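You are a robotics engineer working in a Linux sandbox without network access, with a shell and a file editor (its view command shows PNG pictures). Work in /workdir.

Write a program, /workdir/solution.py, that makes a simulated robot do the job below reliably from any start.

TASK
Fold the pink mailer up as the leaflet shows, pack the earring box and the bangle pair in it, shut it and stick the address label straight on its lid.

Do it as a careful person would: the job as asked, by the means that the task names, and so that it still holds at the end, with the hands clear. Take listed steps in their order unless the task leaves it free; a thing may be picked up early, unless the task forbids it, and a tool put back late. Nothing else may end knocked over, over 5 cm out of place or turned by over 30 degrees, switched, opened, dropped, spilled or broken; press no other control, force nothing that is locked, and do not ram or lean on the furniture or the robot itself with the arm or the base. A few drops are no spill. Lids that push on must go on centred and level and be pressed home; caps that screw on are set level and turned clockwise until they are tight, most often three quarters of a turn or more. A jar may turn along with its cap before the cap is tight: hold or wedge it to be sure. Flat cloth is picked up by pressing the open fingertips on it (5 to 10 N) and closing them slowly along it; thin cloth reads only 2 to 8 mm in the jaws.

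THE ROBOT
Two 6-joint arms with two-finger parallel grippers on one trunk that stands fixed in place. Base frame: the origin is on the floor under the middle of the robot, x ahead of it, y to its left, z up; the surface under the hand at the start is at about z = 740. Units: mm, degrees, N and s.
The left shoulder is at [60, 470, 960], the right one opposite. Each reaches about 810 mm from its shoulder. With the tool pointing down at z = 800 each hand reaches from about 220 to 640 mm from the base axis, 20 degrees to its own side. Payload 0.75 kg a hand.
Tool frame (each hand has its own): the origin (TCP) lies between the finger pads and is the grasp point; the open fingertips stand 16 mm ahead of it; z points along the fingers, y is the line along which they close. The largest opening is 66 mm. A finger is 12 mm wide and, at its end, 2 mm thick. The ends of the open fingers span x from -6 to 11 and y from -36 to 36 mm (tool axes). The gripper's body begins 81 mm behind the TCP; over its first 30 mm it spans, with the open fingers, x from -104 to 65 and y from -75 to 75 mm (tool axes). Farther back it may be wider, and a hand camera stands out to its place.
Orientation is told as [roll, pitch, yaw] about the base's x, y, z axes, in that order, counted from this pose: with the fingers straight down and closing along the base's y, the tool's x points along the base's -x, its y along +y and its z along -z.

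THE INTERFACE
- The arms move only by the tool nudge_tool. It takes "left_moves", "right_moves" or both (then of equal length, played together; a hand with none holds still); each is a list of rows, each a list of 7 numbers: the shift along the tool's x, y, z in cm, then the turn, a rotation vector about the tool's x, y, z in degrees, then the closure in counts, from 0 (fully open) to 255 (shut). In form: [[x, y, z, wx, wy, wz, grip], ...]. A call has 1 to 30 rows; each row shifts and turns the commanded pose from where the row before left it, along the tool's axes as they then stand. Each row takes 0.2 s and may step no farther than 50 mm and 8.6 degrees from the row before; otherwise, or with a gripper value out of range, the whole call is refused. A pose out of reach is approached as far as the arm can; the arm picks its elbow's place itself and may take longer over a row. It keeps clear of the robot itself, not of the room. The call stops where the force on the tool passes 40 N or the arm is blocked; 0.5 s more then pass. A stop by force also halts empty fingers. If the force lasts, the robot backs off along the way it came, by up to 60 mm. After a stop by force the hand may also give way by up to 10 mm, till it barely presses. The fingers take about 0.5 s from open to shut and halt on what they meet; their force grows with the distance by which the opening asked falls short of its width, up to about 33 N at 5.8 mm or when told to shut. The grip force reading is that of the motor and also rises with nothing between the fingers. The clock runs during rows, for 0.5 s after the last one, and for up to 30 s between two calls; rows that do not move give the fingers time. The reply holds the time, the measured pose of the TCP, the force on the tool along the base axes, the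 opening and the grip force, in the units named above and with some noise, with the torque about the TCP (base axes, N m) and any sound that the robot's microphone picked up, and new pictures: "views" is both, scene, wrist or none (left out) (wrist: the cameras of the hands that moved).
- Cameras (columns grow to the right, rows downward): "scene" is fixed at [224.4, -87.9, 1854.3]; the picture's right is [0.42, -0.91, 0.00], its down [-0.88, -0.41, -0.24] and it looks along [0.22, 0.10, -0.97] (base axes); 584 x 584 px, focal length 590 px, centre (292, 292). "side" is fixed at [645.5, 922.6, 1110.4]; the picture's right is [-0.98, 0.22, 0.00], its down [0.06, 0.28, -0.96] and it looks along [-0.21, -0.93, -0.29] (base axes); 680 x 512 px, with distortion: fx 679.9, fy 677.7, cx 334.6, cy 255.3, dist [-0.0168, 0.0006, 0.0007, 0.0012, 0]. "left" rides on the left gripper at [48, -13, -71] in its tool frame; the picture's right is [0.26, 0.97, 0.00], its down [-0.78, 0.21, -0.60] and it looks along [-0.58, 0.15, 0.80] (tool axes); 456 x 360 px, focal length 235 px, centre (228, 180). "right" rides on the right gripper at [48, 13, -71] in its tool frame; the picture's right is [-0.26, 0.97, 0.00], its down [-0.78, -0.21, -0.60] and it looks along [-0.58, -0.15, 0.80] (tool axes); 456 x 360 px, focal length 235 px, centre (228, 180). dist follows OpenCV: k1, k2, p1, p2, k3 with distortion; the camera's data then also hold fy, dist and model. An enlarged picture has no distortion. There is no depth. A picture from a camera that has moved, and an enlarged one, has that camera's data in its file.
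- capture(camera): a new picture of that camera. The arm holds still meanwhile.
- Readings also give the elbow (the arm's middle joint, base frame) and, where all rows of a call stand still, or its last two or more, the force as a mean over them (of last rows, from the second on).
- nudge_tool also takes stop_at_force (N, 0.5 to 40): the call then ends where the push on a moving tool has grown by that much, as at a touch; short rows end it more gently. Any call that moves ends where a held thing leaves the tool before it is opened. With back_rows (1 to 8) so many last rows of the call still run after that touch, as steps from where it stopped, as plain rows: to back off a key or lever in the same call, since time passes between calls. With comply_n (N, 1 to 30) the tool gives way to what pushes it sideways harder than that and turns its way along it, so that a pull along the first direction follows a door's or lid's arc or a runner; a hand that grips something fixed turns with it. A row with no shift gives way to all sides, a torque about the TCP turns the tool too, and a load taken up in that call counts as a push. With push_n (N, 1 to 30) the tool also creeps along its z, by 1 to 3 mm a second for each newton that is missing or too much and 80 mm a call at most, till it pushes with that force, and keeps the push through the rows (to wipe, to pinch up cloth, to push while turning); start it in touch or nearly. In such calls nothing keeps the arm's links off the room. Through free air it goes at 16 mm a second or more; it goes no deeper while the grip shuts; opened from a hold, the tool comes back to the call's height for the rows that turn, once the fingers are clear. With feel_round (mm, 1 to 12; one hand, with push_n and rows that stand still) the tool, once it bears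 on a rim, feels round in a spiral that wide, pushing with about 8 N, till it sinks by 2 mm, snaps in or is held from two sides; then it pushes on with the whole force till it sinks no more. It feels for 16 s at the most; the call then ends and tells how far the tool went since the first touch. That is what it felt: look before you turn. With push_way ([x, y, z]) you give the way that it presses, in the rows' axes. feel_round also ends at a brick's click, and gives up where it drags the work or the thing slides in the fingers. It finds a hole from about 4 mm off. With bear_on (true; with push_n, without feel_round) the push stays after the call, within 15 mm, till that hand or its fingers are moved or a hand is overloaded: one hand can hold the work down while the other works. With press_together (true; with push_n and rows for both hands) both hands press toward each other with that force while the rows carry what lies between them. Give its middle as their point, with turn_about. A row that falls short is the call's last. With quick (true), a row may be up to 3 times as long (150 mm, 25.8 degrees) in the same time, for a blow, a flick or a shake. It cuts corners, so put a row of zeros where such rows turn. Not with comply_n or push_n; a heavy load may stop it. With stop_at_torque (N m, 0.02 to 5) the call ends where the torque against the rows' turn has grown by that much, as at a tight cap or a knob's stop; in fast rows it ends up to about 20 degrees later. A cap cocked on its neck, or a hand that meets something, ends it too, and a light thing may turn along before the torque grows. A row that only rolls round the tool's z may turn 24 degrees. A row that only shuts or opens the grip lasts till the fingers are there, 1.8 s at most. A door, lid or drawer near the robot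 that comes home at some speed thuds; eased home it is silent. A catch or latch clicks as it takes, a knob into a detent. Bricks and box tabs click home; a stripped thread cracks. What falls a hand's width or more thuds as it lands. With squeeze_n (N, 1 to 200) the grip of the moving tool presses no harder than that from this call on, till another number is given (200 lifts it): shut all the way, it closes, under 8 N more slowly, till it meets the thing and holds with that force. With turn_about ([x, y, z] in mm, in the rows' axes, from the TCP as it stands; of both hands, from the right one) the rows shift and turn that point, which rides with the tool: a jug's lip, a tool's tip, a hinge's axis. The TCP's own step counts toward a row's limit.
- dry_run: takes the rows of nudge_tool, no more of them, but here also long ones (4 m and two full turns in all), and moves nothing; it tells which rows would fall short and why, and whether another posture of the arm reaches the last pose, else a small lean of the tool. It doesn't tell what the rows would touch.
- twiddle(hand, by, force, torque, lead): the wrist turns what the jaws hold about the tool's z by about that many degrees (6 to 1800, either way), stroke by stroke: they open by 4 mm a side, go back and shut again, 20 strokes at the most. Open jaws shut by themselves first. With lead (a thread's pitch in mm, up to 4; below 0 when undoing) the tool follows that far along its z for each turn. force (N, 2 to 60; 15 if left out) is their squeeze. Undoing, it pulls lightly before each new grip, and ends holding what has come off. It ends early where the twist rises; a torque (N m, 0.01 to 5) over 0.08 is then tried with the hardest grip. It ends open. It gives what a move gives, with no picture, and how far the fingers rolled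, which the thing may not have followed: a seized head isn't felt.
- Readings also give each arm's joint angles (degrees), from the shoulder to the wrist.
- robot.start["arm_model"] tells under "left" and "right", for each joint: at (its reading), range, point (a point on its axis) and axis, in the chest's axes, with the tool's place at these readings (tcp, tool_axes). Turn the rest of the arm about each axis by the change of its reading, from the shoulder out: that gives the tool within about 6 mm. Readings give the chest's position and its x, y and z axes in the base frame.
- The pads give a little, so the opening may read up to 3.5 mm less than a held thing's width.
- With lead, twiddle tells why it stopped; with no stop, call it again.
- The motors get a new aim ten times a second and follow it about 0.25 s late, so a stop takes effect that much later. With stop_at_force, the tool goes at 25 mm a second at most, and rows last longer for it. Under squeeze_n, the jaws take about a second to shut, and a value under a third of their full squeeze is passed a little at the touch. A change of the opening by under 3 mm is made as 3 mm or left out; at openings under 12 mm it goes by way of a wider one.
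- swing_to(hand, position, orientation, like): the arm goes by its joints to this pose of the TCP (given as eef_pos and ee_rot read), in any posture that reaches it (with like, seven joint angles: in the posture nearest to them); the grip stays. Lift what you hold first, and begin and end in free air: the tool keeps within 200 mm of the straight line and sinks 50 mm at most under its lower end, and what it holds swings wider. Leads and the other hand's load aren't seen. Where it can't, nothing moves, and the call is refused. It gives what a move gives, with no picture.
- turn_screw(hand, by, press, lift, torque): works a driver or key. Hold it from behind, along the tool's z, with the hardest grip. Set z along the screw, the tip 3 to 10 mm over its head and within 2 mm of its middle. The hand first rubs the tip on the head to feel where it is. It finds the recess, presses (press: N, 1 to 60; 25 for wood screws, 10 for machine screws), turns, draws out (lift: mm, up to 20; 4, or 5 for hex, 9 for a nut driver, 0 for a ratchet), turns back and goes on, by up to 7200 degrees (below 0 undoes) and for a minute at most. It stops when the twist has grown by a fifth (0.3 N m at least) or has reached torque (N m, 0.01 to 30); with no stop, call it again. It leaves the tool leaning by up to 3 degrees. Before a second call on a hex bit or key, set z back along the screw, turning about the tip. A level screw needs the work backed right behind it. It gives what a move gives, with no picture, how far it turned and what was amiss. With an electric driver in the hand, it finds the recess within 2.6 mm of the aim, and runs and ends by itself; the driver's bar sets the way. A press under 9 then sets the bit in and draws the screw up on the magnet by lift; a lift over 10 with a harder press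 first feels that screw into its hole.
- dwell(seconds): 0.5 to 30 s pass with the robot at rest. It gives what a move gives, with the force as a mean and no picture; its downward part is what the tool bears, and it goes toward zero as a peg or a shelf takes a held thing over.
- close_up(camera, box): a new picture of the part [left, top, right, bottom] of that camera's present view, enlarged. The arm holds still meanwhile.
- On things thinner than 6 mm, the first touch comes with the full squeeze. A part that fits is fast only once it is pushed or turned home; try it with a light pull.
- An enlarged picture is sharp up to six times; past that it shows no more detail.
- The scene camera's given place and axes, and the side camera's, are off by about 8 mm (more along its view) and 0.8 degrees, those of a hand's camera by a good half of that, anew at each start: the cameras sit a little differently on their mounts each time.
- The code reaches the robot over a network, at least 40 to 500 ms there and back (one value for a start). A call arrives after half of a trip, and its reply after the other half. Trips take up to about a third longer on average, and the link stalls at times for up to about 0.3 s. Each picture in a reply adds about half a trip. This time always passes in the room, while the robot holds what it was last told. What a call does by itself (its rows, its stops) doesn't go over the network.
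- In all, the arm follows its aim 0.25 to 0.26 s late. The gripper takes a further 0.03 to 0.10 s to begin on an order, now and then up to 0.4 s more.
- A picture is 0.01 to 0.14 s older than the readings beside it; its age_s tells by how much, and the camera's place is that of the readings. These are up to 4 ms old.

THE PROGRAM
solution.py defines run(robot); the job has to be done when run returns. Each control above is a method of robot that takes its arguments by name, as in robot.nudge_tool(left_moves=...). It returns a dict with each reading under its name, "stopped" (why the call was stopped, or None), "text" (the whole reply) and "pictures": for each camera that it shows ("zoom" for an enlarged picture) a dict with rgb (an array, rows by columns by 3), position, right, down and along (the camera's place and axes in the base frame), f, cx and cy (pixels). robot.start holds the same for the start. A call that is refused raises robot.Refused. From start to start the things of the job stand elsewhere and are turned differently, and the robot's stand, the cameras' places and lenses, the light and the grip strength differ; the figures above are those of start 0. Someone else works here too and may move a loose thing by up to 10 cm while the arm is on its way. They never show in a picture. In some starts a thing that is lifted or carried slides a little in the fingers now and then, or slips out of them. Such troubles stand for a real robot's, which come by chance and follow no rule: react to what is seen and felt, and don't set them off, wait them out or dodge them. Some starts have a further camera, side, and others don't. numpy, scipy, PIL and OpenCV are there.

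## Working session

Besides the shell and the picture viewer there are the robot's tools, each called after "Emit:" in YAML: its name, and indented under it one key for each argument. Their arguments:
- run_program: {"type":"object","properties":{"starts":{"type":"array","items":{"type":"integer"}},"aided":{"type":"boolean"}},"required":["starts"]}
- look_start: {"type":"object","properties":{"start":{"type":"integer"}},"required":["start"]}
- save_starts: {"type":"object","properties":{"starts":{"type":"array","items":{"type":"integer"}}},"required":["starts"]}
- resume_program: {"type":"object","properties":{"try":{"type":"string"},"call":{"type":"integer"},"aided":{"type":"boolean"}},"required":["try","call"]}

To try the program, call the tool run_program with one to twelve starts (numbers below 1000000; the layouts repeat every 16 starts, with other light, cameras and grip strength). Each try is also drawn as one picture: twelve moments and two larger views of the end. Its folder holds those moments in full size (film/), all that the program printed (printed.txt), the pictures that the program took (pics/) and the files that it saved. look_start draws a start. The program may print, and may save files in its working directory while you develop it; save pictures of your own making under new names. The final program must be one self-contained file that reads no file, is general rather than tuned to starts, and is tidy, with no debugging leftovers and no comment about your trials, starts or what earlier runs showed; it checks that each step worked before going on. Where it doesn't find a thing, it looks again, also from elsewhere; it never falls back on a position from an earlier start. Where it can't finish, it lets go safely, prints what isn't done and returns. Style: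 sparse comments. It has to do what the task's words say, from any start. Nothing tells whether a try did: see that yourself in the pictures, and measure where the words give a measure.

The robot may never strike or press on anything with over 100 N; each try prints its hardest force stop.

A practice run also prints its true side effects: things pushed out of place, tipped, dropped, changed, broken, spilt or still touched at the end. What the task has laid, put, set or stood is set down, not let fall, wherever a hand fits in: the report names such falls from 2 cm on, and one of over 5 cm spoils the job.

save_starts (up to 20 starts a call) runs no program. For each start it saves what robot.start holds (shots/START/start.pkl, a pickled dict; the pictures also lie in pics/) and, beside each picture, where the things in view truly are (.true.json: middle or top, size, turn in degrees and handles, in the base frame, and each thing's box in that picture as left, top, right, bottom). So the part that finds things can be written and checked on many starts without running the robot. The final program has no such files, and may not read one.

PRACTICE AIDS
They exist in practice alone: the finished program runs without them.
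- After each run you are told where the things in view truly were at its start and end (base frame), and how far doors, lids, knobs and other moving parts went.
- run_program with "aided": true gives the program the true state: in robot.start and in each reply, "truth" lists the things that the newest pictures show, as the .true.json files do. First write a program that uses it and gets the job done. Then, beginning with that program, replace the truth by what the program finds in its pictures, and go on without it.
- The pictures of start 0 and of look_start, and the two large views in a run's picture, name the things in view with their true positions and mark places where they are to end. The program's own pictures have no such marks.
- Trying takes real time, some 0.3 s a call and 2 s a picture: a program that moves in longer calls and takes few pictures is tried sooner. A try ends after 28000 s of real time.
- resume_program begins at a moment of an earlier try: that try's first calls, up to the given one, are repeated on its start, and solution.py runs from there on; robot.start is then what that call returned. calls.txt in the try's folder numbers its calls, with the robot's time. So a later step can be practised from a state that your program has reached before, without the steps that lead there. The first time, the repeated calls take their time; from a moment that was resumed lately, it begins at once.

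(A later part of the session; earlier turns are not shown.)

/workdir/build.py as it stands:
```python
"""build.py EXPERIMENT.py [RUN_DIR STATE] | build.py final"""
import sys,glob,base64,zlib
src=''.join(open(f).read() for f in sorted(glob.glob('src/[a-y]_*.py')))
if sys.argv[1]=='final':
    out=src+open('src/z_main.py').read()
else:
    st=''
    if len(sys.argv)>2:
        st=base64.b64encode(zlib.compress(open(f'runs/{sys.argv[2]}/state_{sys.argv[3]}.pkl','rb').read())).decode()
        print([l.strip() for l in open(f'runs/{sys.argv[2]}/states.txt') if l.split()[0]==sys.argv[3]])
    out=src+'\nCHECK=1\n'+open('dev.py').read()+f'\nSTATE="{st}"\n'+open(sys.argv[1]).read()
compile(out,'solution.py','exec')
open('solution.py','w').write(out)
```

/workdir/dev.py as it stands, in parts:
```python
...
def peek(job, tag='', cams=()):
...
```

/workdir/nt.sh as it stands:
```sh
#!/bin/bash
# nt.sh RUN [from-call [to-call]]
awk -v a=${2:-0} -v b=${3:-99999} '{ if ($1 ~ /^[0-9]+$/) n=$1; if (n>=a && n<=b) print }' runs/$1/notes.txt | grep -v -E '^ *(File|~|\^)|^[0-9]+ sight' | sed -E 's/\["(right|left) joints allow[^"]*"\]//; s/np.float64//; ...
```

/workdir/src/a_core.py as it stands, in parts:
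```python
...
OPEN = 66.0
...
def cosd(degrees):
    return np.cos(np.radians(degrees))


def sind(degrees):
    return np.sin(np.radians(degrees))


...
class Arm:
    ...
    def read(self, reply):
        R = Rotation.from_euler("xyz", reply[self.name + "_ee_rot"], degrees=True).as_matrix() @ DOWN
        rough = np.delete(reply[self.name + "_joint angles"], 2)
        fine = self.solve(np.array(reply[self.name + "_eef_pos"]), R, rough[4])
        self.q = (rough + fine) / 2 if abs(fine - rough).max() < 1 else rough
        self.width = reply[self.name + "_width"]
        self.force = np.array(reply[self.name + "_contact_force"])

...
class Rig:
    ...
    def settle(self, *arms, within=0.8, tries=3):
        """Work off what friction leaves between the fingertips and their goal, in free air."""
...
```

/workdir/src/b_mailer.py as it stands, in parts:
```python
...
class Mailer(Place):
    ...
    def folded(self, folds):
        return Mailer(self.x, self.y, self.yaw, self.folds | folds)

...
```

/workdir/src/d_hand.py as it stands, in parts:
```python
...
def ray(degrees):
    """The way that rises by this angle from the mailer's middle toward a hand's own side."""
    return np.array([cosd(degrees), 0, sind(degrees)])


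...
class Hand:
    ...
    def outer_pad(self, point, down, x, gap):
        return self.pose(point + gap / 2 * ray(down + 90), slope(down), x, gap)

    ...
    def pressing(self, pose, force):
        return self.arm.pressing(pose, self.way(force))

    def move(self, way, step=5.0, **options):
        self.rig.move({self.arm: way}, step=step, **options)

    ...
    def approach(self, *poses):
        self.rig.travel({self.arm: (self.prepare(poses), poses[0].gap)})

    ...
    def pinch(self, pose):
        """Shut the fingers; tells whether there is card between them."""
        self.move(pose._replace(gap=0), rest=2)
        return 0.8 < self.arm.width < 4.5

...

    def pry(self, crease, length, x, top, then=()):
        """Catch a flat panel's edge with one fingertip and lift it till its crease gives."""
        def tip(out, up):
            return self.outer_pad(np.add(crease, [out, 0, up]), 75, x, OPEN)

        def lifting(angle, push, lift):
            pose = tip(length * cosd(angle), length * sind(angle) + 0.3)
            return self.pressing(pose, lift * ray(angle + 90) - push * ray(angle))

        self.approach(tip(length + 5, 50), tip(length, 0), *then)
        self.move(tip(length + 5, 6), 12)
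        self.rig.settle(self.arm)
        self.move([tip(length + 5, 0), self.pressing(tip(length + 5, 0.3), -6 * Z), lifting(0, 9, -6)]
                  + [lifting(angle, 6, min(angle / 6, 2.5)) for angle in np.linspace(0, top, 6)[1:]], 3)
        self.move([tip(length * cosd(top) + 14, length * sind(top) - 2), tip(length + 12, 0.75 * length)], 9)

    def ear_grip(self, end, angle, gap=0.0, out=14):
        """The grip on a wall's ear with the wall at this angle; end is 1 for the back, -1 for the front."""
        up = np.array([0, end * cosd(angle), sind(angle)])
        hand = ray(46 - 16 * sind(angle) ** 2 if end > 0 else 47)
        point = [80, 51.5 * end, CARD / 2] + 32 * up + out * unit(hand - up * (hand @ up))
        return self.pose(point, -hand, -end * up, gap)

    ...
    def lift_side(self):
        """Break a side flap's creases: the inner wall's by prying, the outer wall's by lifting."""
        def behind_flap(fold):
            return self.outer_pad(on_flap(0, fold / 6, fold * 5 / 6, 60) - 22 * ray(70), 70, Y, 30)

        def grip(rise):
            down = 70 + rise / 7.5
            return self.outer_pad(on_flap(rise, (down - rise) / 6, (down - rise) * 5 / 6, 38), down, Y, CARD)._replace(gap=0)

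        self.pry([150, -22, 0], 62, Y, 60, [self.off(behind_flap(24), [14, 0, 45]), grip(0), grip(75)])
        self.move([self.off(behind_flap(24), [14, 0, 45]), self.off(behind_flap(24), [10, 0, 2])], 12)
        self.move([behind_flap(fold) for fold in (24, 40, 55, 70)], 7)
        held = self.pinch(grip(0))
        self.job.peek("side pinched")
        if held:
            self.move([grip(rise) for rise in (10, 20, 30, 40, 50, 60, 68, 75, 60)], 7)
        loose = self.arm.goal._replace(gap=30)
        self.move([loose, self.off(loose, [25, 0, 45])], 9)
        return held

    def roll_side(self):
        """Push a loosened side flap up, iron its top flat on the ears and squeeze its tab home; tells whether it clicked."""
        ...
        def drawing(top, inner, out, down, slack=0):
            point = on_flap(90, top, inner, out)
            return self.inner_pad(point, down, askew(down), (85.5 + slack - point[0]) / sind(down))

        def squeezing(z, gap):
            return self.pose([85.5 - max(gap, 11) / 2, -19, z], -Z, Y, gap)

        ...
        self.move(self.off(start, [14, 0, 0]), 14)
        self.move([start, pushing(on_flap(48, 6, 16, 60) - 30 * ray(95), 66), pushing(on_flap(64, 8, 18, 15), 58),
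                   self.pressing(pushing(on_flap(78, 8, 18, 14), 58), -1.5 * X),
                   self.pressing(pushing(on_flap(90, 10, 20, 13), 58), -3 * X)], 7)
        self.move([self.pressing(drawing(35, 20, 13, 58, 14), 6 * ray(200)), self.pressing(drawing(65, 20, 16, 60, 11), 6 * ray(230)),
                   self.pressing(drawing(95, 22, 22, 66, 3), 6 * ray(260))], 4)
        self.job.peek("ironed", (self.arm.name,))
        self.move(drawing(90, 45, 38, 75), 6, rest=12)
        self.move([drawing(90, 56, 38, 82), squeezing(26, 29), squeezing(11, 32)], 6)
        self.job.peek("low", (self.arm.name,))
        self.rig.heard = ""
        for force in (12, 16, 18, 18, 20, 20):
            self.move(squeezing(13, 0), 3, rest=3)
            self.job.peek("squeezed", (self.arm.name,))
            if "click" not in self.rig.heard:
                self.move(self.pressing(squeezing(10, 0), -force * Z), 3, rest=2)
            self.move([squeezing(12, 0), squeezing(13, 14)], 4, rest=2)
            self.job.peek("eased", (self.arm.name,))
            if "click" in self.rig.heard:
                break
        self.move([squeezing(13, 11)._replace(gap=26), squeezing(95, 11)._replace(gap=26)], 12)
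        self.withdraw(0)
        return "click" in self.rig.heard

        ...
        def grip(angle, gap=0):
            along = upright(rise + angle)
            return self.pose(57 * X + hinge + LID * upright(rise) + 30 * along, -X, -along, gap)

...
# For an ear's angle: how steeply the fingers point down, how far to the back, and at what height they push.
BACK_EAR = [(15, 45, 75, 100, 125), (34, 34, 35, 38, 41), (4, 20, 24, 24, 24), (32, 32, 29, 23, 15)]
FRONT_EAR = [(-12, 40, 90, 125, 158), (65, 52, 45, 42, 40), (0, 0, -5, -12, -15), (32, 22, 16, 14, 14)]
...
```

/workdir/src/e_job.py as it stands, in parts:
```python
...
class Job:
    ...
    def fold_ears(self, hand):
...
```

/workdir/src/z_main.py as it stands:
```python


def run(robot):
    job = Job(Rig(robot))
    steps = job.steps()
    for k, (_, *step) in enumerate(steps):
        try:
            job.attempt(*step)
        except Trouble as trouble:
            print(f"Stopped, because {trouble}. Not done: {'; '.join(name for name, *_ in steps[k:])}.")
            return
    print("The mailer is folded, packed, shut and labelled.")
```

```bash
cd /workdir && python3 - <<'EOF'
p='src/d_hand.py'; s=open(p).read()
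s=s.replace("BACK_EAR = [(15, 45, 75, 100, 125), (34, 34, 35, 38, 41), (4, 20, 24, 24, 24), (32, 32, 29, 23, 15)]",
"BACK_EAR = [(10, 30, 55, 75, 125), (38, 38, 38, 41, 44), (0, 4, 23, 26, 24), (13, 13, 15, 14, 14)]")
old=s[s.index("    def pry(self"):s.index("    def ear_grip(")]
new='''    def pry(self, crease, length, x, top, then=(), let_go=True):
        """Catch a flat panel's edge with one fingertip and lift it to this angle."""
        def tip(out, up):
            return self.outer_pad(np.add(crease, [out, 0, up]), 75, x, OPEN)

        def lifting(angle, push, lift):
            pose = tip(length * cosd(angle), length * sind(angle) + 0.3)
            return self.pressing(pose, lift * ray(angle + 90) - push * ray(angle))

        self.approach(tip(length + 12, 0.75 * length), tip(length, 0), *then)
        self.move(tip(length + 5, 6), 12)
        self.rig.settle(self.arm)
        self.move([tip(length + 5, 0), self.pressing(tip(length + 5, 0.3), -6 * Z), lifting(0, 9, -6)]
                  + [lifting(angle, 6, min(angle / 6, 2.5)) for angle in range(12, top + 1, 12)], 3)
        self.job.peek("pried", (self.arm.name,))
        if let_go:
            self.move([tip(length * cosd(top) + 14, length * sind(top) - 2), tip(length + 12, 0.75 * length)], 9)
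            self.job.peek("released", (self.arm.name,))

'''
s=s.replace(old,new)
old=s[s.index("        self.pry([150, -22, 0]"):s.index("        held = self.pinch(grip(0))")]
new='''        self.pry([150, -22, 0], 62, Y, 60, [behind_flap(50), grip(0), grip(75)])
        self.pry([150, -22, 0], 62, Y, 36, [behind_flap(50), grip(0), grip(75)], let_go=False)
        self.move([behind_flap(50), behind_flap(70)], 7)
        self.job.peek("behind", (self.arm.name,))
'''
s=s.replace(old,new)
old=s[s.index("        self.move([drawing(90, 56, 38, 82)"):s.index("        self.move([squeezing(13, 11)._replace(gap=26)")]
new='''        self.move([drawing(90, 56, 38, 82), squeezing(26, 29)], 6)
        self.job.peek("low", (self.arm.name,))
        self.rig.heard = ""
        for gap in (8.5, 7, 9.5, 5, 8, 0):
            self.move([squeezing(10, gap), self.pressing(squeezing(7, gap), -4 * Z)], 2.6, rest=4)
            self.job.peek("squeezed", (self.arm.name,))
            if "click" in self.rig.heard:
                break
            self.move([squeezing(9, 20), squeezing(26, 20)], 5)
            self.job.peek("eased", (self.arm.name,))
'''
s=s.replace(old,new)
open(p,'w').write(s)
EOF
cat > x/e49.py <<'EOF'
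def experiment(job):
    H=job.left
    job.fold_ears(H); job.mark('earsl')
    print(H.lift_side()); job.mailer=job.mailer.folded({('outer',-1):35,('top',-1):5,('inner',-1):20}); job.mark('liftedl')
    print(H.roll_side())
    job.peek('end',('scene',))
EOF
python3 build.py x/e49.py 048_start0 held
```

```text
['held 155']
```

Emit:
resume_program:
  try: "048_start0"
  call: 155
  aided: true

```text
start 0: the program ran to its end; ended at 507 s after 64 calls; force stops 0; side effects: mailer front is still touched; mailer left side is still touched; mailer left inner is still touched; picture: runs/049_start0/film.png
truly, at the start (base frame, mm): pink mailer middle [354.0, 76.0, 741.0], turned -108.0 degrees; earring box middle [540.0, 393.0, 760.0], turned 6.0 degrees; pink mailer inside top [357.0, 74.0, 743.0], turned -108.0 degrees; bangle pair middle [540.0, 288.0, 761.0], turned 0.0 degrees; address label middle [378.0, -346.0, 815.0], turned -68.0 degrees; pink mailer right wall top middle [307.0, -67.0, 741.0], turned to -0.0 degrees (shut 90.0, open 0.0); pink mailer right inner wall middle [296.0, -99.0, 741.0], turned to -0.0 degrees (shut 90.0, open 0.0); pink mailer right outer wall middle [318.0, -34.0, 741.0], turned to -0.0 degrees (shut 90.0, open 0.0); pink mailer right front ear middle [244.0, 4.0, 741.0], turned to -0.0 degrees (shut 90.0, open 0.0); pink mailer right back ear middle [399.0, -47.0, 741.0], turned to 0.0 degrees (shut 90.0, open 0.0); pink mailer front wall middle [275.0, 101.0, 741.0], turned to 0.0 degrees (shut 90.0, open 0.0); pink mailer back wall middle [433.0, 50.0, 741.0], turned to -0.0 degrees (shut 90.0, open 0.0); pink mailer right lid wing middle [480.0, -66.0, 741.0], turned to 0.0 degrees (shut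 90.0, open 0.0); pink mailer lid middle [510.0, 24.0, 741.0], turned to -0.0 degrees (shut 90.0, open 0.0); pink mailer left inner wall middle [411.0, 250.0, 741.0], turned to -0.0 degrees (shut 90.0, open 0.0); pink mailer left wall top middle [400.0, 218.0, 741.0], turned to -0.0 degrees (shut 90.0, open 0.0)
truly, at the end (base frame, mm): pink mailer middle [363.0, -23.0, 742.0], turned -91.0 degrees; earring box middle [540.0, 393.0, 760.0], turned 6.0 degrees; pink mailer inside top [367.0, -23.0, 743.0], turned -91.0 degrees; bangle pair middle [540.0, 288.0, 761.0], turned 0.0 degrees; address label middle [378.0, -346.0, 815.0], turned -68.0 degrees; pink mailer left front ear middle [336.0, 58.0, 771.0], turned to 90.0 degrees (shut 90.0, open 0.0); pink mailer left outer wall middle [364.0, 60.0, 773.0], turned to 90.4 degrees (shut 90.0, open 0.0); pink mailer left inner wall middle [364.0, 54.0, 778.0], turned to 121.3 degrees (shut 90.0, open 0.0); pink mailer left wall top middle [364.0, 57.0, 806.0], turned to 56.6 degrees (shut 90.0, open 0.0); pink mailer front wall middle [311.0, -21.0, 773.0], turned to 90.2 degrees (shut 90.0, open 0.0); pink mailer left back ear middle [395.0, 57.0, 773.0], turned to 90.0 degrees (shut 90.0, open 0.0); pink mailer right front ear middle [302.0, -123.0, 772.0], turned to -18.4 degrees (shut 90.0, open 0.0); pink mailer right outer wall middle [360.0, -138.0, 742.0], turned to 0.7 degrees (shut 90.0, open 0.0); pink mailer back wall middle [416.0, -24.0, 773.0], turned to 86.2 degrees (shut 90.0, open 0.0); pink mailer left lid wing middle [422.0, 71.0, 854.0], turned to 1.3 degrees (shut 90.0, open 0.0); pink mailer right back ear middle [418.0, -126.0, 771.0], turned to -10.1 degrees (shut 90.0, open 0.0)
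truly, parts that move: pink mailer right wall top turns from 90 (shut) to 0 (open) degrees: -0 at the start, -0.1 to -0 on the way, -0.1 at the end; pink mailer right inner wall turns from 90 (shut) to 0 (open) degrees: -0 at the start, -0 to 0.2 on the way, 0.2 at the end; pink mailer right outer wall turns from 90 (shut) to 0 (open) degrees: -0 at the start, -0 to 2.5 on the way, 0.7 at the end; pink mailer right front ear turns from 90 (shut) to 0 (open) degrees: -0 at the start, -18.6 to -0 on the way, -18.4 at the end; pink mailer right back ear turns from 90 (shut) to 0 (open) degrees: 0 at the start, -10.3 to 0 on the way, -10.1 at the end; pink mailer front wall turns from 90 (shut) to 0 (open) degrees: 0 at the start, 0 to 90.3 on the way, 90.2 at the end; pink mailer back wall turns from 90 (shut) to 0 (open) degrees: -0 at the start, -0 to 92.7 on the way, 86.2 at the end; pink mailer right lid wing turns from 90 (shut) to 0 (open) degrees: 0 at the start, -1 to 0 on the way, -0.9 at the end
True
^^^^^^^^^^^^^^^^^^^^^^^^^^^^^^^^^^^^^^^
  File "solution.py", line 331, in move
    self.play({arm: track[1:] + track[-1:] * rest for arm, track in tracks.items()}, **options)
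    ~~~~~~~~~^^^^^^^^^^^^^^^^^^^^^^^^^^^^^^^^^^^^^^^^^^^^^^^^^^^^^^^^^^^^^^^^^^^^^^^^^^^^^^^^^^
  File "solution.py", line 1850, in _checked
    return _play(self, tracks, **k)
  File "solution.py", line 311, in play
    raise Trouble(f"the arm was stopped: {reply['stopped']}")
<run_path>.Trouble: the arm was stopped: stopped in row 10 (left hand): the held thing left the tool; the commanded pose is now the measured one
```

```bash
cd /workdir && cat runs/049_start0/states.txt && ./nt.sh 049_start0 | tail -40 && wc -l src/*.py && ls runs/049_start0 runs/049_start0/pics | head -80
```

```text
earsl 179
liftedl 202
end 219
156 look 363 -22 -91.5 s=0.68 B=84 Lbe=-13 Lfe=-12 T: B=84 Lfe=-12 Rbe=-10 Rfe=-19 Rw=-1 | [-1.4 0.7 2. ] 0 0
161 ear over L [-50.6 39.7 16. ] miss [0.1 -0.6 -0.4] w 0.0 F [-2 -2 1] | R [34.1 -52.2 46.7] miss [-8.5 5. 14.5] w 2.4 F [0 0 14] 
162  T: B=74 Lbe=164 Lfe=-12 Rfe=-18 | [-0.4 0.8 1. ] 0 0
170 ear over L [-45.8 -37.7 12.9] miss [0.1 3.7 -0.3] w 0.0 F [-3 -1 1] 
171  T: B=74 Lbe=96 Lfe=166 Rbe=-10 Rfe=-18 | [-0.4 0.8 2. ] 0 0
175 look 363 -23 -91.4 s=0.69 B=74 Lbe=97 Lfe=98 T: B=74 Lbe=96 Lfe=97 Rbe=-10 Rfe=-18 | [-1. 0.9 2. ] 0 0
187 pried L [-150.2 -20.4 63.7] miss [-6.9 7.1 2.7] w 66.0 F [-7 -2 7] | R [34.6 -51.9 46.2] miss [-7.3 5.4 14.1] w 2.4 F [0 -1 14] 
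188  T: B=87 Lbe=96 Lfe=97 Li=51 Lw=1 Lt=10 Rbe=-10 Rfe=-18 | [0. 0.9 1. ] 0 0
189 released L [-192. -22.1 55.3] miss [0.2 -0.1 0.3] w 66.0 F [2 2 -1] 
190  T: B=87 Lfe=97 Li=23 Lt=2 lid=1 Rbe=-10 Rfe=-18 | [0. 0.9 2. ] 0 0
196 pried L [-160. -24.2 47.1] miss [-0.9 1.9 -0.4] w 66.0 F [0 0 -3] 
197  T: B=87 Lbe=96 Lfe=97 Li=31 Lw=1 Lo=6 Lt=6 Rbe=-10 Rfe=-18 | [0. 0.9 2. ] 0 0
198 behind L [-153.7 -20. 44.5] miss [-0.4 2. 1.3] w 30.0 F [-1 -1 1] 
199  T: B=87 Lbe=96 Lfe=97 Li=42 Lw=1 Lo=10 Lt=10 Rbe=-10 Rfe=-18 | [0. 0.9 2. ] -1 0
200 side pinched L [-160.2 -21.9 40.5] miss [5.9 0.1 1.9] w 1.8 F [7 2 0] 
206 ironed L [-72.7 -24.6 43.5] miss [2.5 2.2 4. ] w 35.7 F [-2 -2 3] | R [33.7 -53.2 46.2] miss [-8.2 4. 14. ] w 2.4 F [0 1 14] 
207  T: B=86 Lfe=94 Li=121 Lw=1 Lo=86 Lt=12 Rbe=-10 Rfe=-18 | [-1.9 -1.2 1. ] 0 0
209 low L [-69.6 -20.1 28.5] miss [1.4 -1.1 2.5] w 27.6 F [-6 -4 4] 
210  T: B=86 Li=139 Lw=1 Lt=13 Rbe=-10 Rfe=-18 | [-0.9 -1.1 1. ] 0 0
211 squeezed L [-79.2 -17.3 7.8] miss [3.8 3.9 6.4] w 9.0 F [2 1 7] 
212  T: B=86 Li=119 Lw=1 Lt=60 Rbe=-10 Rfe=-18 | [-0.9 -1.1 1. ] 0 0
213 eased L [-73.6 -20.1 25.4] miss [1.9 -1.1 -0.6] w 20.4 F [0 0 -1] 
214  T: B=86 Li=121 Lw=1 Lt=43 Rbe=-10 Rfe=-18 | [-0.9 -1.1 2. ] 0 0
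215 squeezed L [-78.4 -16.5 13.2] miss [4.6 4.7 11.8] w 8.7 F [-2 0 13] | R [34.1 -52.6 46.2] miss [-7.9 4.7 14. ] w 2.4 F [0 0 15] 
216  T: B=86 Li=119 Lw=1 Lt=61 Rbe=-10 Rfe=-18 | [-0.9 -1.1 1. ] 0 0
217 eased L [-73.2 -19.8 25.7] miss [2.3 -0.8 -0.3] w 20.4 F [1 0 -3] 
218  T: B=86 Li=120 Lw=1 Lt=44 Rbe=-10 Rfe=-18 | [-0.9 -1.1 2. ] 0 0
219  SOUND ['stopped in row 10 (left hand): the held thing left the tool; the commanded pose is now the measured one']
219 Traceback (most recent call last):
 experiment(job)
 print(H.roll_side())
 self.move([squeezing(10, gap), self.pressing(squeezing(7, gap), -4 * Z)], 2.6, rest=4)
 self.rig.move({self.arm: way}, step=step, **options)
 self.play({arm: track[1:] + track[-1:] * rest for arm, track in tracks.items()}, **options)
 return _play(self, tracks, **k)
 raise Trouble(f"the arm was stopped: {reply['stopped']}")
<run_path>.Trouble: the arm was stopped: stopped in row 10 (left hand): the held thing left the tool; the commanded pose is now the measured one

  371 src/a_core.py
  338 src/b_mailer.py
   85 src/c_things.py
  385 src/d_hand.py
  453 src/e_job.py
   12 src/z_main.py
 1644 total
runs/049_start0:
calls.txt
film
film.png
log.pkl
notes.txt
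pics
printed.txt
solution.py
state_earsl.pkl
state_end.pkl
state_liftedl.pkl
states.txt

runs/049_start0/pics:
192_zoom.json
192_zoom.png
193_zoom.json
193_zoom.png
201_zoom.json
201_zoom.png
211_zoom.json
211_zoom.png
215_zoom.json
215_zoom.png
230_left.json
230_left.png
232_left.json
232_left.png
239_left.json
239_left.png
241_left.json
241_left.png
250_left.json
250_left.png
254_left.json
254_left.png
256_left.json
256_left.png
258_left.json
258_left.png
260_left.json
260_left.png
262_left.json
262_left.png
```

```bash
cd /workdir && cat src/e_job.py
```

```text
# ---------------------------------------------------------------- the job

PLATE = 178.0
GOODS = EARRING_BOX, BANGLES
LEANING = axes([0, sind(16), -cosd(16)], Y)

Grip = namedtuple("Grip", "point gap width turns x")
GRIPS = {EARRING_BOX.name: Grip(point=[0, 2, 5], gap=OPEN, width=49, turns=90, x=17),
         BANGLES.name: Grip(point=[28.3, 2, 8], gap=28, width=4, turns=15, x=-29.5)}


def holding(shape, place, gap):
    """The grip on one of the goods: the jaws along the place's x, and leaning away from an open lid behind it."""
    return Pose(place.at(GRIPS[shape.name].point), place.R @ LEANING, gap)


def pinching(label, gap):
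    """The grip from the right on the label's near corner."""
    return Pose(label.at(PINCH), label.R @ axes(slope(14, 11), -Y), gap)


class Job:
    def __init__(self, rig):
        self.rig = rig
        self.left, self.right = self.hands = [Hand(self, arm) for arm in rig.arms]
        self.mailer = Mailer(350, 0, -90)
        self.places = {}
        self.board = self.feeder = None

    def steps(self):
        left, right = self.hands
        return [("find the things", self.survey),
                ("fold the back wall up", self.raise_wall, "back", 305),
                ("fold the front wall up", self.raise_wall, "front", 360),
                ("lock the left side wall", self.fold_side, left, right),
                ("lock the right side wall", self.fold_side, right, left),
                ("pack the earring box", self.pack, EARRING_BOX),
                ("pack the bangle pair", self.pack, BANGLES),
                ("fold the lid's right wing", self.fold_right_wing),
                ("shut the lid", self.shut),
                ("lay the label on the lid", self.lay_label),
                ("press the label down", self.press_label)]

    def clear(self):
        for hand in self.hands:
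            for _ in range(3):
                try:
                    hand.clear()
                    break
                except Trouble:
                    hand.taken_at = None

    def attempt(self, step, *arguments):
        """Do a step; after trouble, clear the hands and begin it again."""
        for tries_left in (2, 1, 0):
            try:
                return step(*arguments)
            except Trouble:
                note('TROUBLE', traceback.format_exc()[-700:])
                self.clear()
                if not tries_left:
                    raise

    # ---- looking

    def views(self, hand):
        """Pictures of the table on a hand's side, from ever other places."""
        for x, y in ((280, 510), (230, 280), (430, 400)):
            hand.approach(Pose(np.array([x, y * hand.arm.side, 1020.0]), DOWN, OPEN))
            yield self.rig.overview()
            yield self.rig.look(hand.arm)

    def find(self, shape):
        hand, z = (self.right, FEEDER) if shape is LABEL else (self.left, BOARD)
        for camera in self.views(hand):
            place = find_shape(camera, shape, z)
            if place:
                self.places[shape.name] = place
                return place
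        raise Trouble(f"the {shape.name} is not to be seen")

    def close_look(self, shape, place, reach):
        """A shape's place near the given one, by the enlarged scene picture; or None."""
        seen, share = locate_shape(self.rig.overview(place.at(rectangle(70, -70, 70))), shape, place, reach)
        note('close', shape.name, place.own(seen.p), f'{seen.yaw - place.yaw:.1f} s={share:.2f}'); truth_note(self, NCALL[0] - 1)
        return seen if share > 0.55 else None

    def look(self, spans=None, reach=12.0):
        """Find the mailer again, and how far these creases stand folded."""
        def zoom(mailer):
            lid = 290 if mailer.folds["back"] < 45 else 100
            return self.rig.overview(mailer.at([(side * x, y, z) for side in (1, -1) for x, y, z in
                                                ((230, -130, 0), (230, 100, 0), (230, 60, 230), (100, lid, 0))]))

        mailer, share = locate_mailer(zoom(self.mailer), self.mailer, spans, reach)
        if share < 0.45:
            found = find_mailer(self.rig.overview(), self.mailer)
            if found and (norm(found.p - mailer.p) > 6 or abs(wrap(found.yaw - mailer.yaw)) > 4):
                mailer, share = max((mailer, share), locate_mailer(zoom(found), found, spans), key=lambda fit: fit[1])
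        self.seen(mailer, spans, share)
        if share < 0.18:
            raise Trouble("the mailer is not to be seen")
        self.mailer = mailer
        return mailer.folds

    def survey(self):
        """Find the blank, calibrate the arms and cameras on it, and find what stands beside it."""
        rig = self.rig
        parked = {arm: arm.joints(Pose(np.array([280.0, 510 * arm.side, 1020]), DOWN, OPEN), UNTWISTED) for arm in rig.arms}
        for arm, q in parked.items():
            rig.swing(arm, q)
        scene = rig.overview()
        blank = find_mailer(scene, self.mailer) or next(filter(None, (
            find_mailer(camera, self.mailer) for hand in self.hands for camera in self.views(hand))), None)
        if not blank:
            raise Trouble("the flat mailer is not to be seen")
        sights = []
        for arm in rig.arms:
            for roll, pitch, yaw, height in [(0, 0, 0, 160), (30, 0, 60, 130), (0, 0, 60, 150), (0, -25, 0, 140),
                                             (0, 0, -60, 150), (30, 0, -30, 130), (40, 0, 0, 110)]:
                R = Rotation.from_euler("xyz", [-arm.side * roll, pitch, -arm.side * yaw], degrees=True).as_matrix() @ DOWN
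                gaze = R @ arm.mount[0][:, 2]
                try:
                    q = arm.joints(Pose(blank.at([0, 25, height]) - 0.45 * height * (gaze / -gaze[2] + Z), R, OPEN))
                except Trouble:
                    continue
                rig.travel({arm: (q, OPEN)})
                camera, count = locate_hand_camera(rig.look(arm), blank)
                note('sight', count)
                if count > 60:
                    sights.append((arm, arm.q, camera))
            rig.travel({arm: (parked[arm], OPEN)})
        scene = rig.overview()
        later = find_mailer(scene, blank)
        if not later or norm(later.p - blank.p) > 8 or min(sum(seer is arm for seer, *_ in sights) for arm in rig.arms) < 3:
            raise Trouble("the hands' cameras did not see the blank lie still")
        self.mailer = calibrate(rig.arms, blank, sights)
        rig.scene = locate_camera(scene, self.mailer, (16, 12, 8, 5, 3, 2))[0]
        close = locate_camera(rig.overview(self.mailer.at(rectangle(230, -130, 290))), self.mailer, (4, 3, 2))[0]
        rig.scene = rig.scene._replace(R=close.R, p=close.p)
        box, bangles = (self.find(shape).p for shape in GOODS)
        board = Place(*(box + bangles)[:2] / 2, atand(*(box - bangles)[1::-1]))
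        self.board = board.at(rim(rectangle(100, -60, 60))[0])
        self.feeder = self.find(LABEL).at(rim(rectangle(60, -5, 110))[0])
        note('survey', [a.offset for a in rig.arms], [(k, v.p, round(v.yaw)) for k, v in self.places.items()]); self.look()

    # ---- folding

    def lane(self, x, wish, left, right):
        """The y nearest to the wish where the mailer, at x, has this much room on either side for a hand."""
        def room(points, wide, band):
            return np.where(abs(points[:, 0] - x) < band, wide, 140 if self.mailer.folds["back"] < 45 else 0)

        goods = np.array([self.places[shape.name].p for shape in GOODS if not self.packed(shape)]).reshape(-1, 3)
        low = (self.feeder[:, 1] + room(self.feeder, right, right / 3)).max()
        high = np.r_[self.board[:, 1] - room(self.board, left, 65), goods[:, 1] - room(goods, left + 70, 160)].min()
        return np.clip(wish, low, high) if low < high else (low + high) / 2

    def drag(self, x, y):
        """Slide the blank square to the robot, to this place, under two fingertips."""
        for _ in range(5):
            old = self.mailer
            by = np.array([x - old.x, y - old.y, wrap(-90 - old.yaw)])
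            if abs(by[0]) < 8 and abs(by[1]) < 8 and abs(by[2]) < 3:
                return
            by *= min(1, 40 / max(abs(by[2]), 1))
            out, back = (75, np.clip(370 - (old.x + x) / 2, -20, 90)) if old.folds["back"] < 45 else (160, 0)

            def tips(share, z, force=0):
                place = old.moved(1.1 * share * by)
                poses = {self.rig.left: Pose(place.at([-out, back, z]), axes([0, -cosd(58), -sind(58)], -X), 0),
                         self.rig.right: Pose(place.at([out, back, z]), axes([0, cosd(85), -sind(85)], Y), 0)}
                return {arm: arm.pressing(pose, -force * Z) if force else pose for arm, pose in poses.items()}

            self.rig.travel({hand.arm: (hand.prepare([tips(0, 70)[hand.arm]]), 0) for hand in self.hands})
            self.rig.move(tips(0, 8), step=12)
            self.rig.move(tips(0, 3, 4), step=3)
            way = [tips(share, 3, 4) for share in (0.25, 0.5, 0.75, 1)]
            self.rig.move({arm: [poses[arm] for poses in way] for arm in self.rig.arms}, step=8)
            self.mailer = old.moved(by)
            self.rig.move({arm: shifted(arm.here, 50 * Z)._replace(gap=0) for arm in self.rig.arms}, step=14)
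            self.rig.travel({hand.arm: (hand.aside(hand.arm.q_goal), 0) for hand in self.hands})
            self.look(reach=30)
        raise Trouble("the blank does not slide into place")

    def fold(self, crease, move, least, expected, spans):
        """Repeat a move till the crease is seen to stay folded by at least this angle."""
        for _ in range(3):
            if self.mailer.folds[crease] < least:
                before = self.mailer
                move()
                self.mailer = self.mailer.folded({crease: expected})
                self.look(spans)
                if norm(self.mailer.p - before.p) > 25:
                    raise Trouble("the mailer has shifted")
        if self.mailer.folds[crease] < least:
            raise Trouble("a crease does not stay folded")

    def raise_wall(self, name, x):
        spans = {name: (0, 125)}
        if self.look(spans)[name] < 30:
            self.drag(x, self.lane(x, -20, 242, 234))
        self.right.hold_flap()
        self.fold(name, lambda: self.left.raise_wall(name), 84, 88, spans)
        self.right.withdraw(110)

    def fold_ears(self, hand):
        ears = {1: ("back ear", hand.s), -1: ("front ear", hand.s)}
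        spans = {"back": (60, 100)} | dict.fromkeys(ears.values(), (-30, 130))
        self.look(spans)
        for _ in range(4):
            open_ends = [end for end, ear in ears.items() if self.mailer.folds[ear] < 74]
            if not open_ends:
                return
            for end in open_ends:
                hand.fold_ear(end)
                self.mailer = self.mailer.folded({ears[end]: 85})
            hand.withdraw(0)
            if self.look(spans)["back"] < 82:
                hand.nudge_back_wall()
                self.mailer = self.mailer.folded({"back": 87})
        raise Trouble("the ears do not stay folded in")

    def fold_side(self, hand, holder):
        def flap(outer, top, inner):
            return {("outer", hand.s): outer, ("top", hand.s): top, ("inner", hand.s): inner}

        self.look()
        holder.hold_front()
        if self.mailer.folds["outer", hand.s] == 0:
            holder.slide(self.lane(360, -20, 242, 234) if hand is self.left else self.lane(360, 20, 110, 318))
            self.fold_ears(hand)
            self.mark("ears" + hand.arm.name[0])
            if not hand.lift_side():
                raise Trouble("the side flap was missed")
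            self.mailer = self.mailer.folded(flap(35, 5, 20))
        if self.mailer.y * hand.s > 95:
            hand.withdraw(0)
            holder.slide(80 * hand.s)
            self.look()
        self.mark("lifted" + hand.arm.name[0])
        if not hand.roll_side():
            raise Trouble("the side wall's tab does not click home")
        self.mailer = self.mailer.folded(flap(90, 80, 100) | dict.fromkeys(
            ["back", "front", ("back ear", hand.s), ("front ear", hand.s)], 89.5))
        holder.let_go()

    # ---- packing

    def packed(self, shape):
        return self.mailer.folds["front"] > 45 and (abs(self.mailer.own(self.places[shape.name].p)[:2]) < [55, 32]).all()

    def best_grip(self, shape):
        """The thing's place, turned to that of its like sides by which the left hand takes it most easily."""
        arm, place, grip = self.left.arm, self.places[shape.name], GRIPS[shape.name]
        last = arm.joints(holding(shape, self.mailer, 0), UNTWISTED)
        others = [self.places[other.name].p for other in GOODS if other is not shape]

        def cost(turned):
            pose = holding(shape, turned, 0)
            try:
                joints = [arm.joints(behind(pose, back), UNTWISTED) for back in (0, 65)]
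            except Trouble:
                return np.inf
            room = cdist([pose.p + side * grip.gap / 2 * pose.R[:, 1] for side in (1, -1)], others).min()
            plate = (pose.p - 116 * pose.R[:, 0] - 97 * pose.R[:, 2])[0] - PLATE
            return (abs(joints[0] - last)[5] + 20 * max(12 - min(map(arm.slack, joints)), 0)
                    + 10 * max(55 - room, 0) + 10 * max(30 - plate, 0))

        return min((Place(place.x, place.y, place.yaw + more, place.z) for more in range(0, 360, grip.turns)), key=cost)

    def take(self, shape):
        """Close in on one of the goods and grip it if it is seen to lie where it was; tells whether it is held."""
        hand, arm, grip = self.left, self.left.arm, GRIPS[shape.name]
        expected = self.best_grip(shape)
        hand.approach(behind(holding(shape, expected, OPEN), 65), holding(shape, self.mailer, 0))
        place = find_shape(self.rig.look(arm), shape, BOARD - 5, 10)
        note('seen', shape.name, place and (place.p - expected.p, round(wrap(place.yaw - expected.yaw, 90)), round(place.z)), TRUTH.get(shape.name, {}).get('centre'))
        self.places[shape.name] = place or self.find(shape)
        if not place or norm((place.p - expected.p)[:2]) > 14:
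            return False
        pose = holding(shape, self.best_grip(shape), grip.gap)
        hand.move(behind(pose, 28), 10)
        self.rig.settle(arm)
        hand.move(pose)
        if arm.miss[2] < 5:
            hand.move(pose._replace(gap=0), rest=7, squeeze_n=20)
            self.peek("gripped", ("left",))
            if abs(arm.width - grip.width) < 3.5:
                hand.taken_at = pose._replace(gap=0)
                return True
        hand.move([pose, behind(pose, 65)], 10, squeeze_n=200)
        return False

    def put(self, shape):
        """Carry what the left hand holds into the mailer, set it down and look where it lies."""
        hand, arm, grip = self.left, self.left.arm, GRIPS[shape.name]
        down = holding(shape, Place(*self.mailer.at([grip.x, 6, 0])[:2], self.mailer.yaw, TABLE + CARD), 0)
        high = shifted(down, self.mailer.R @ [0, -8, 88])
        try:
            hand.move([arm.goal._replace(p=np.r_[arm.goal.p[:2], high.p[2]]), high], 12)
            hand.move(shifted(down, 10 * Z), 8)
            self.rig.settle(arm)
            hand.move(shifted(down, -1.5 * Z), 3)
        finally:
            if arm.width < grip.width - 3.5:
                hand.taken_at = None
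        self.peek("down", ("left",))
        if arm.miss[2] > 12:
            raise Trouble(f"the {shape.name} does not go down into the mailer")
        loose = shifted(down, self.mailer.R @ [-4 * (shape is BANGLES), 0, 0])._replace(gap=grip.width + 9)
        hand.move(loose, 3, rest=2, squeeze_n=200)
        hand.taken_at = None
        hand.move([shifted(loose, 30 * Z), shifted(loose, 65 * Z), high._replace(gap=OPEN)], 8)
        self.look_in(shape)

    def look_in(self, shape):
        """With the left hand over the mailer, see where one of the goods lies."""
        place = find_shape(self.rig.look(self.left.arm), shape, TABLE + CARD)
        note('lies', shape.name, place and (self.mailer.own(place.p), round(wrap(place.yaw - self.mailer.yaw, 90))), self.mailer.own(TRUTH.get(shape.name, {}).get('centre', [0, 0, 0]))); truth_note(self, NCALL[0] - 1)
        if place:
            self.places[shape.name] = place
        else:
            self.left.withdraw(110)
            self.find(shape)

    def push_aside(self, shape):
        """Push the earring box to the mailer's right end."""
        def tips(x, z, gap=0):
            return Pose(self.mailer.at([max(x - 33, -46), np.clip(y, -8, 10), z]), self.mailer.R @ LEANING, gap)

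        x, y, _ = self.mailer.own(self.places[shape.name].p)
        self.left.approach(tips(x - 9, 95))
        self.left.move(tips(x - 9, 9), 10)
        self.left.move(tips(38, 9), 3)
        self.left.move([tips(30, 9), tips(30, 70), tips(45, 95, OPEN)], 10)
        self.look_in(shape)

    def pack(self, shape):
        self.look({"lid": (-20, 40)})
        for _ in range(6):
            if not self.packed(shape):
                if self.take(shape):
                    self.put(shape)
            elif shape is EARRING_BOX and self.mailer.own(self.places[shape.name].p)[0] < 32:
                self.push_aside(shape)
            else:
                return self.left.withdraw(110 if self.left.arm.goal.p[2] < TABLE + 110 else 0)
        raise Trouble(f"the {shape.name} is not in the mailer")

    # ---- shutting and labelling

    def fold_right_wing(self):
        spans = {"lid": (-20, 60), ("wing", 1): (-10, 130)}
        self.look(spans)
        y = self.lane(360, max(self.mailer.y, 10), 100, 350)
        if y > self.mailer.y + 15:
            self.left.hold_front()
            self.left.slide(y)
            self.left.let_go()
            self.look(spans)
        self.left.hold_side()
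        self.fold(("wing", 1), self.right.fold_wing, 85, 92, spans)
        self.left.let_go()

    def shut(self):
        spans = {"lid": (-20, 100), "tuck": (-10, 110)}
        self.look(spans)
        self.right.hold_side()
        if self.mailer.folds["lid"] < 60:
            self.fold("tuck", self.left.crease_tuck, 35, 58, spans)
            self.mark("tuck")
            self.fold(("wing", -1), self.left.fold_wing, 85, 92, spans | {("wing", -1): (-10, 130)})
            self.mark("wing")
        self.fold("lid", self.left.tuck_in, 76, 90, spans)
        self.mailer = self.mailer.folded({"lid": 91, "tuck": 89})
        self.right.let_go()

    def on_lid(self, z):
        """The label's place on the lid, at this height over the table."""
        return Place(*self.mailer.at([22, 0, 0])[:2], self.mailer.yaw, TABLE + z)

    def dab(self, x, y, gap, down=85):
        """The left hand's poses for pressing on this point of the label's place."""
        tips = self.left.pose(self.mailer.own(self.on_lid(64).at([x, y, 1])) * [-1, 1, 1], slope(down), Y, gap)
        return [shifted(tips, 8 * Z), tips, self.left.pressing(tips, -7 * Z)]

    def take_label(self):
        """Pinch the label where it overhangs its feeder, and draw it off."""
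        hand, place = self.right, self.find(LABEL)
        hand.approach(shifted(behind(pinching(place, 26), 45), 65 * Z), pinching(place, 0), pinching(self.on_lid(80), 0))
        hand.move(behind(pinching(place, 26), 40), 10)
        place = self.close_look(LABEL, place, 10)
        if not place:
            raise Trouble("the label is not where it was")
        hand.move(behind(pinching(place, 26), 20))
        self.rig.settle(hand.arm)
        hand.move(pinching(place, 26))
        self.rig.settle(hand.arm)
        hand.move(pinching(place, 0), 3, rest=3)
        self.peek("pinched", (place,))
        hand.taken_at = pinching(place, 0)
        hand.move(shifted(pinching(place, 0), place.R @ [0, -12, 3]), 2)
        hand.move(shifted(pinching(place, 0), place.R @ [0, -30, 30]), 3)
        return place

    def lay_label(self):
        """Hold the label straight over the lid, tack its far end down and slip the fingers off it."""
        hand, arm = self.right, self.right.arm
        self.look()
        feeder = self.take_label()
        hand.move([shifted(arm.goal, 45 * Z), pinching(self.on_lid(150), 0)], 12)
        if self.close_look(LABEL, feeder, 10):
            hand.taken_at = None
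            raise Trouble("the label stays on its feeder")
        self.look()
        aim = goal = self.on_lid(98)
        for _ in range(4):
            hand.move(pinching(aim, 0), 8)
            self.rig.settle(arm)
            seen = self.close_look(HELD_LABEL, goal, 10) or self.close_look(HELD_LABEL, goal, 20)
            if not seen or norm(seen.p - goal.p) < 2.5 and abs(seen.yaw - goal.yaw) < 1:
                break
            aim = Place(*(aim.p + goal.p - seen.p)[:2], aim.yaw + goal.yaw - seen.yaw, aim.z)
        low = shifted(pinching(aim, 0), -14 * Z)
        above, *touch = self.dab(-4, 24, 0, 72)
        self.left.approach(shifted(above, 70 * Z))
        self.rig.move({arm: low, self.left.arm: shifted(above, 10 * Z)}, step=10)
        low = shifted(low, self.mailer.R @ [0, 2, -3])
        self.rig.move({arm: low, self.left.arm: touch}, step=3, rest=3)
        hand.taken_at = None
        self.peek("tacked", ("right",))
        loose = shifted(low._replace(gap=14), 6 * Z)
        hand.move(loose, 3, rest=2)
        hand.move(behind(loose, 25), 2)
        hand.withdraw(30)
        self.left.withdraw(60)

    def press_label(self):
        for gap in (34, 0):
            self.look()
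            dabs = [self.dab(0, y, gap) for y in (14, 0, -14, -28, 28)]
            self.left.approach(shifted(dabs[0][0], 50 * Z))
            for above, *touch in dabs:
                self.left.move([above, *touch, touch[-1], touch[-1], above], 5)
            self.left.withdraw(60)
        self.look()
        seen = self.close_look(LABEL, self.on_lid(64), 12)
        self.peek("end", (self.on_lid(64),))
        if not seen or abs(seen.yaw - self.mailer.yaw) > 5:
            raise Trouble("the label is not seen to lie straight on the lid")
```

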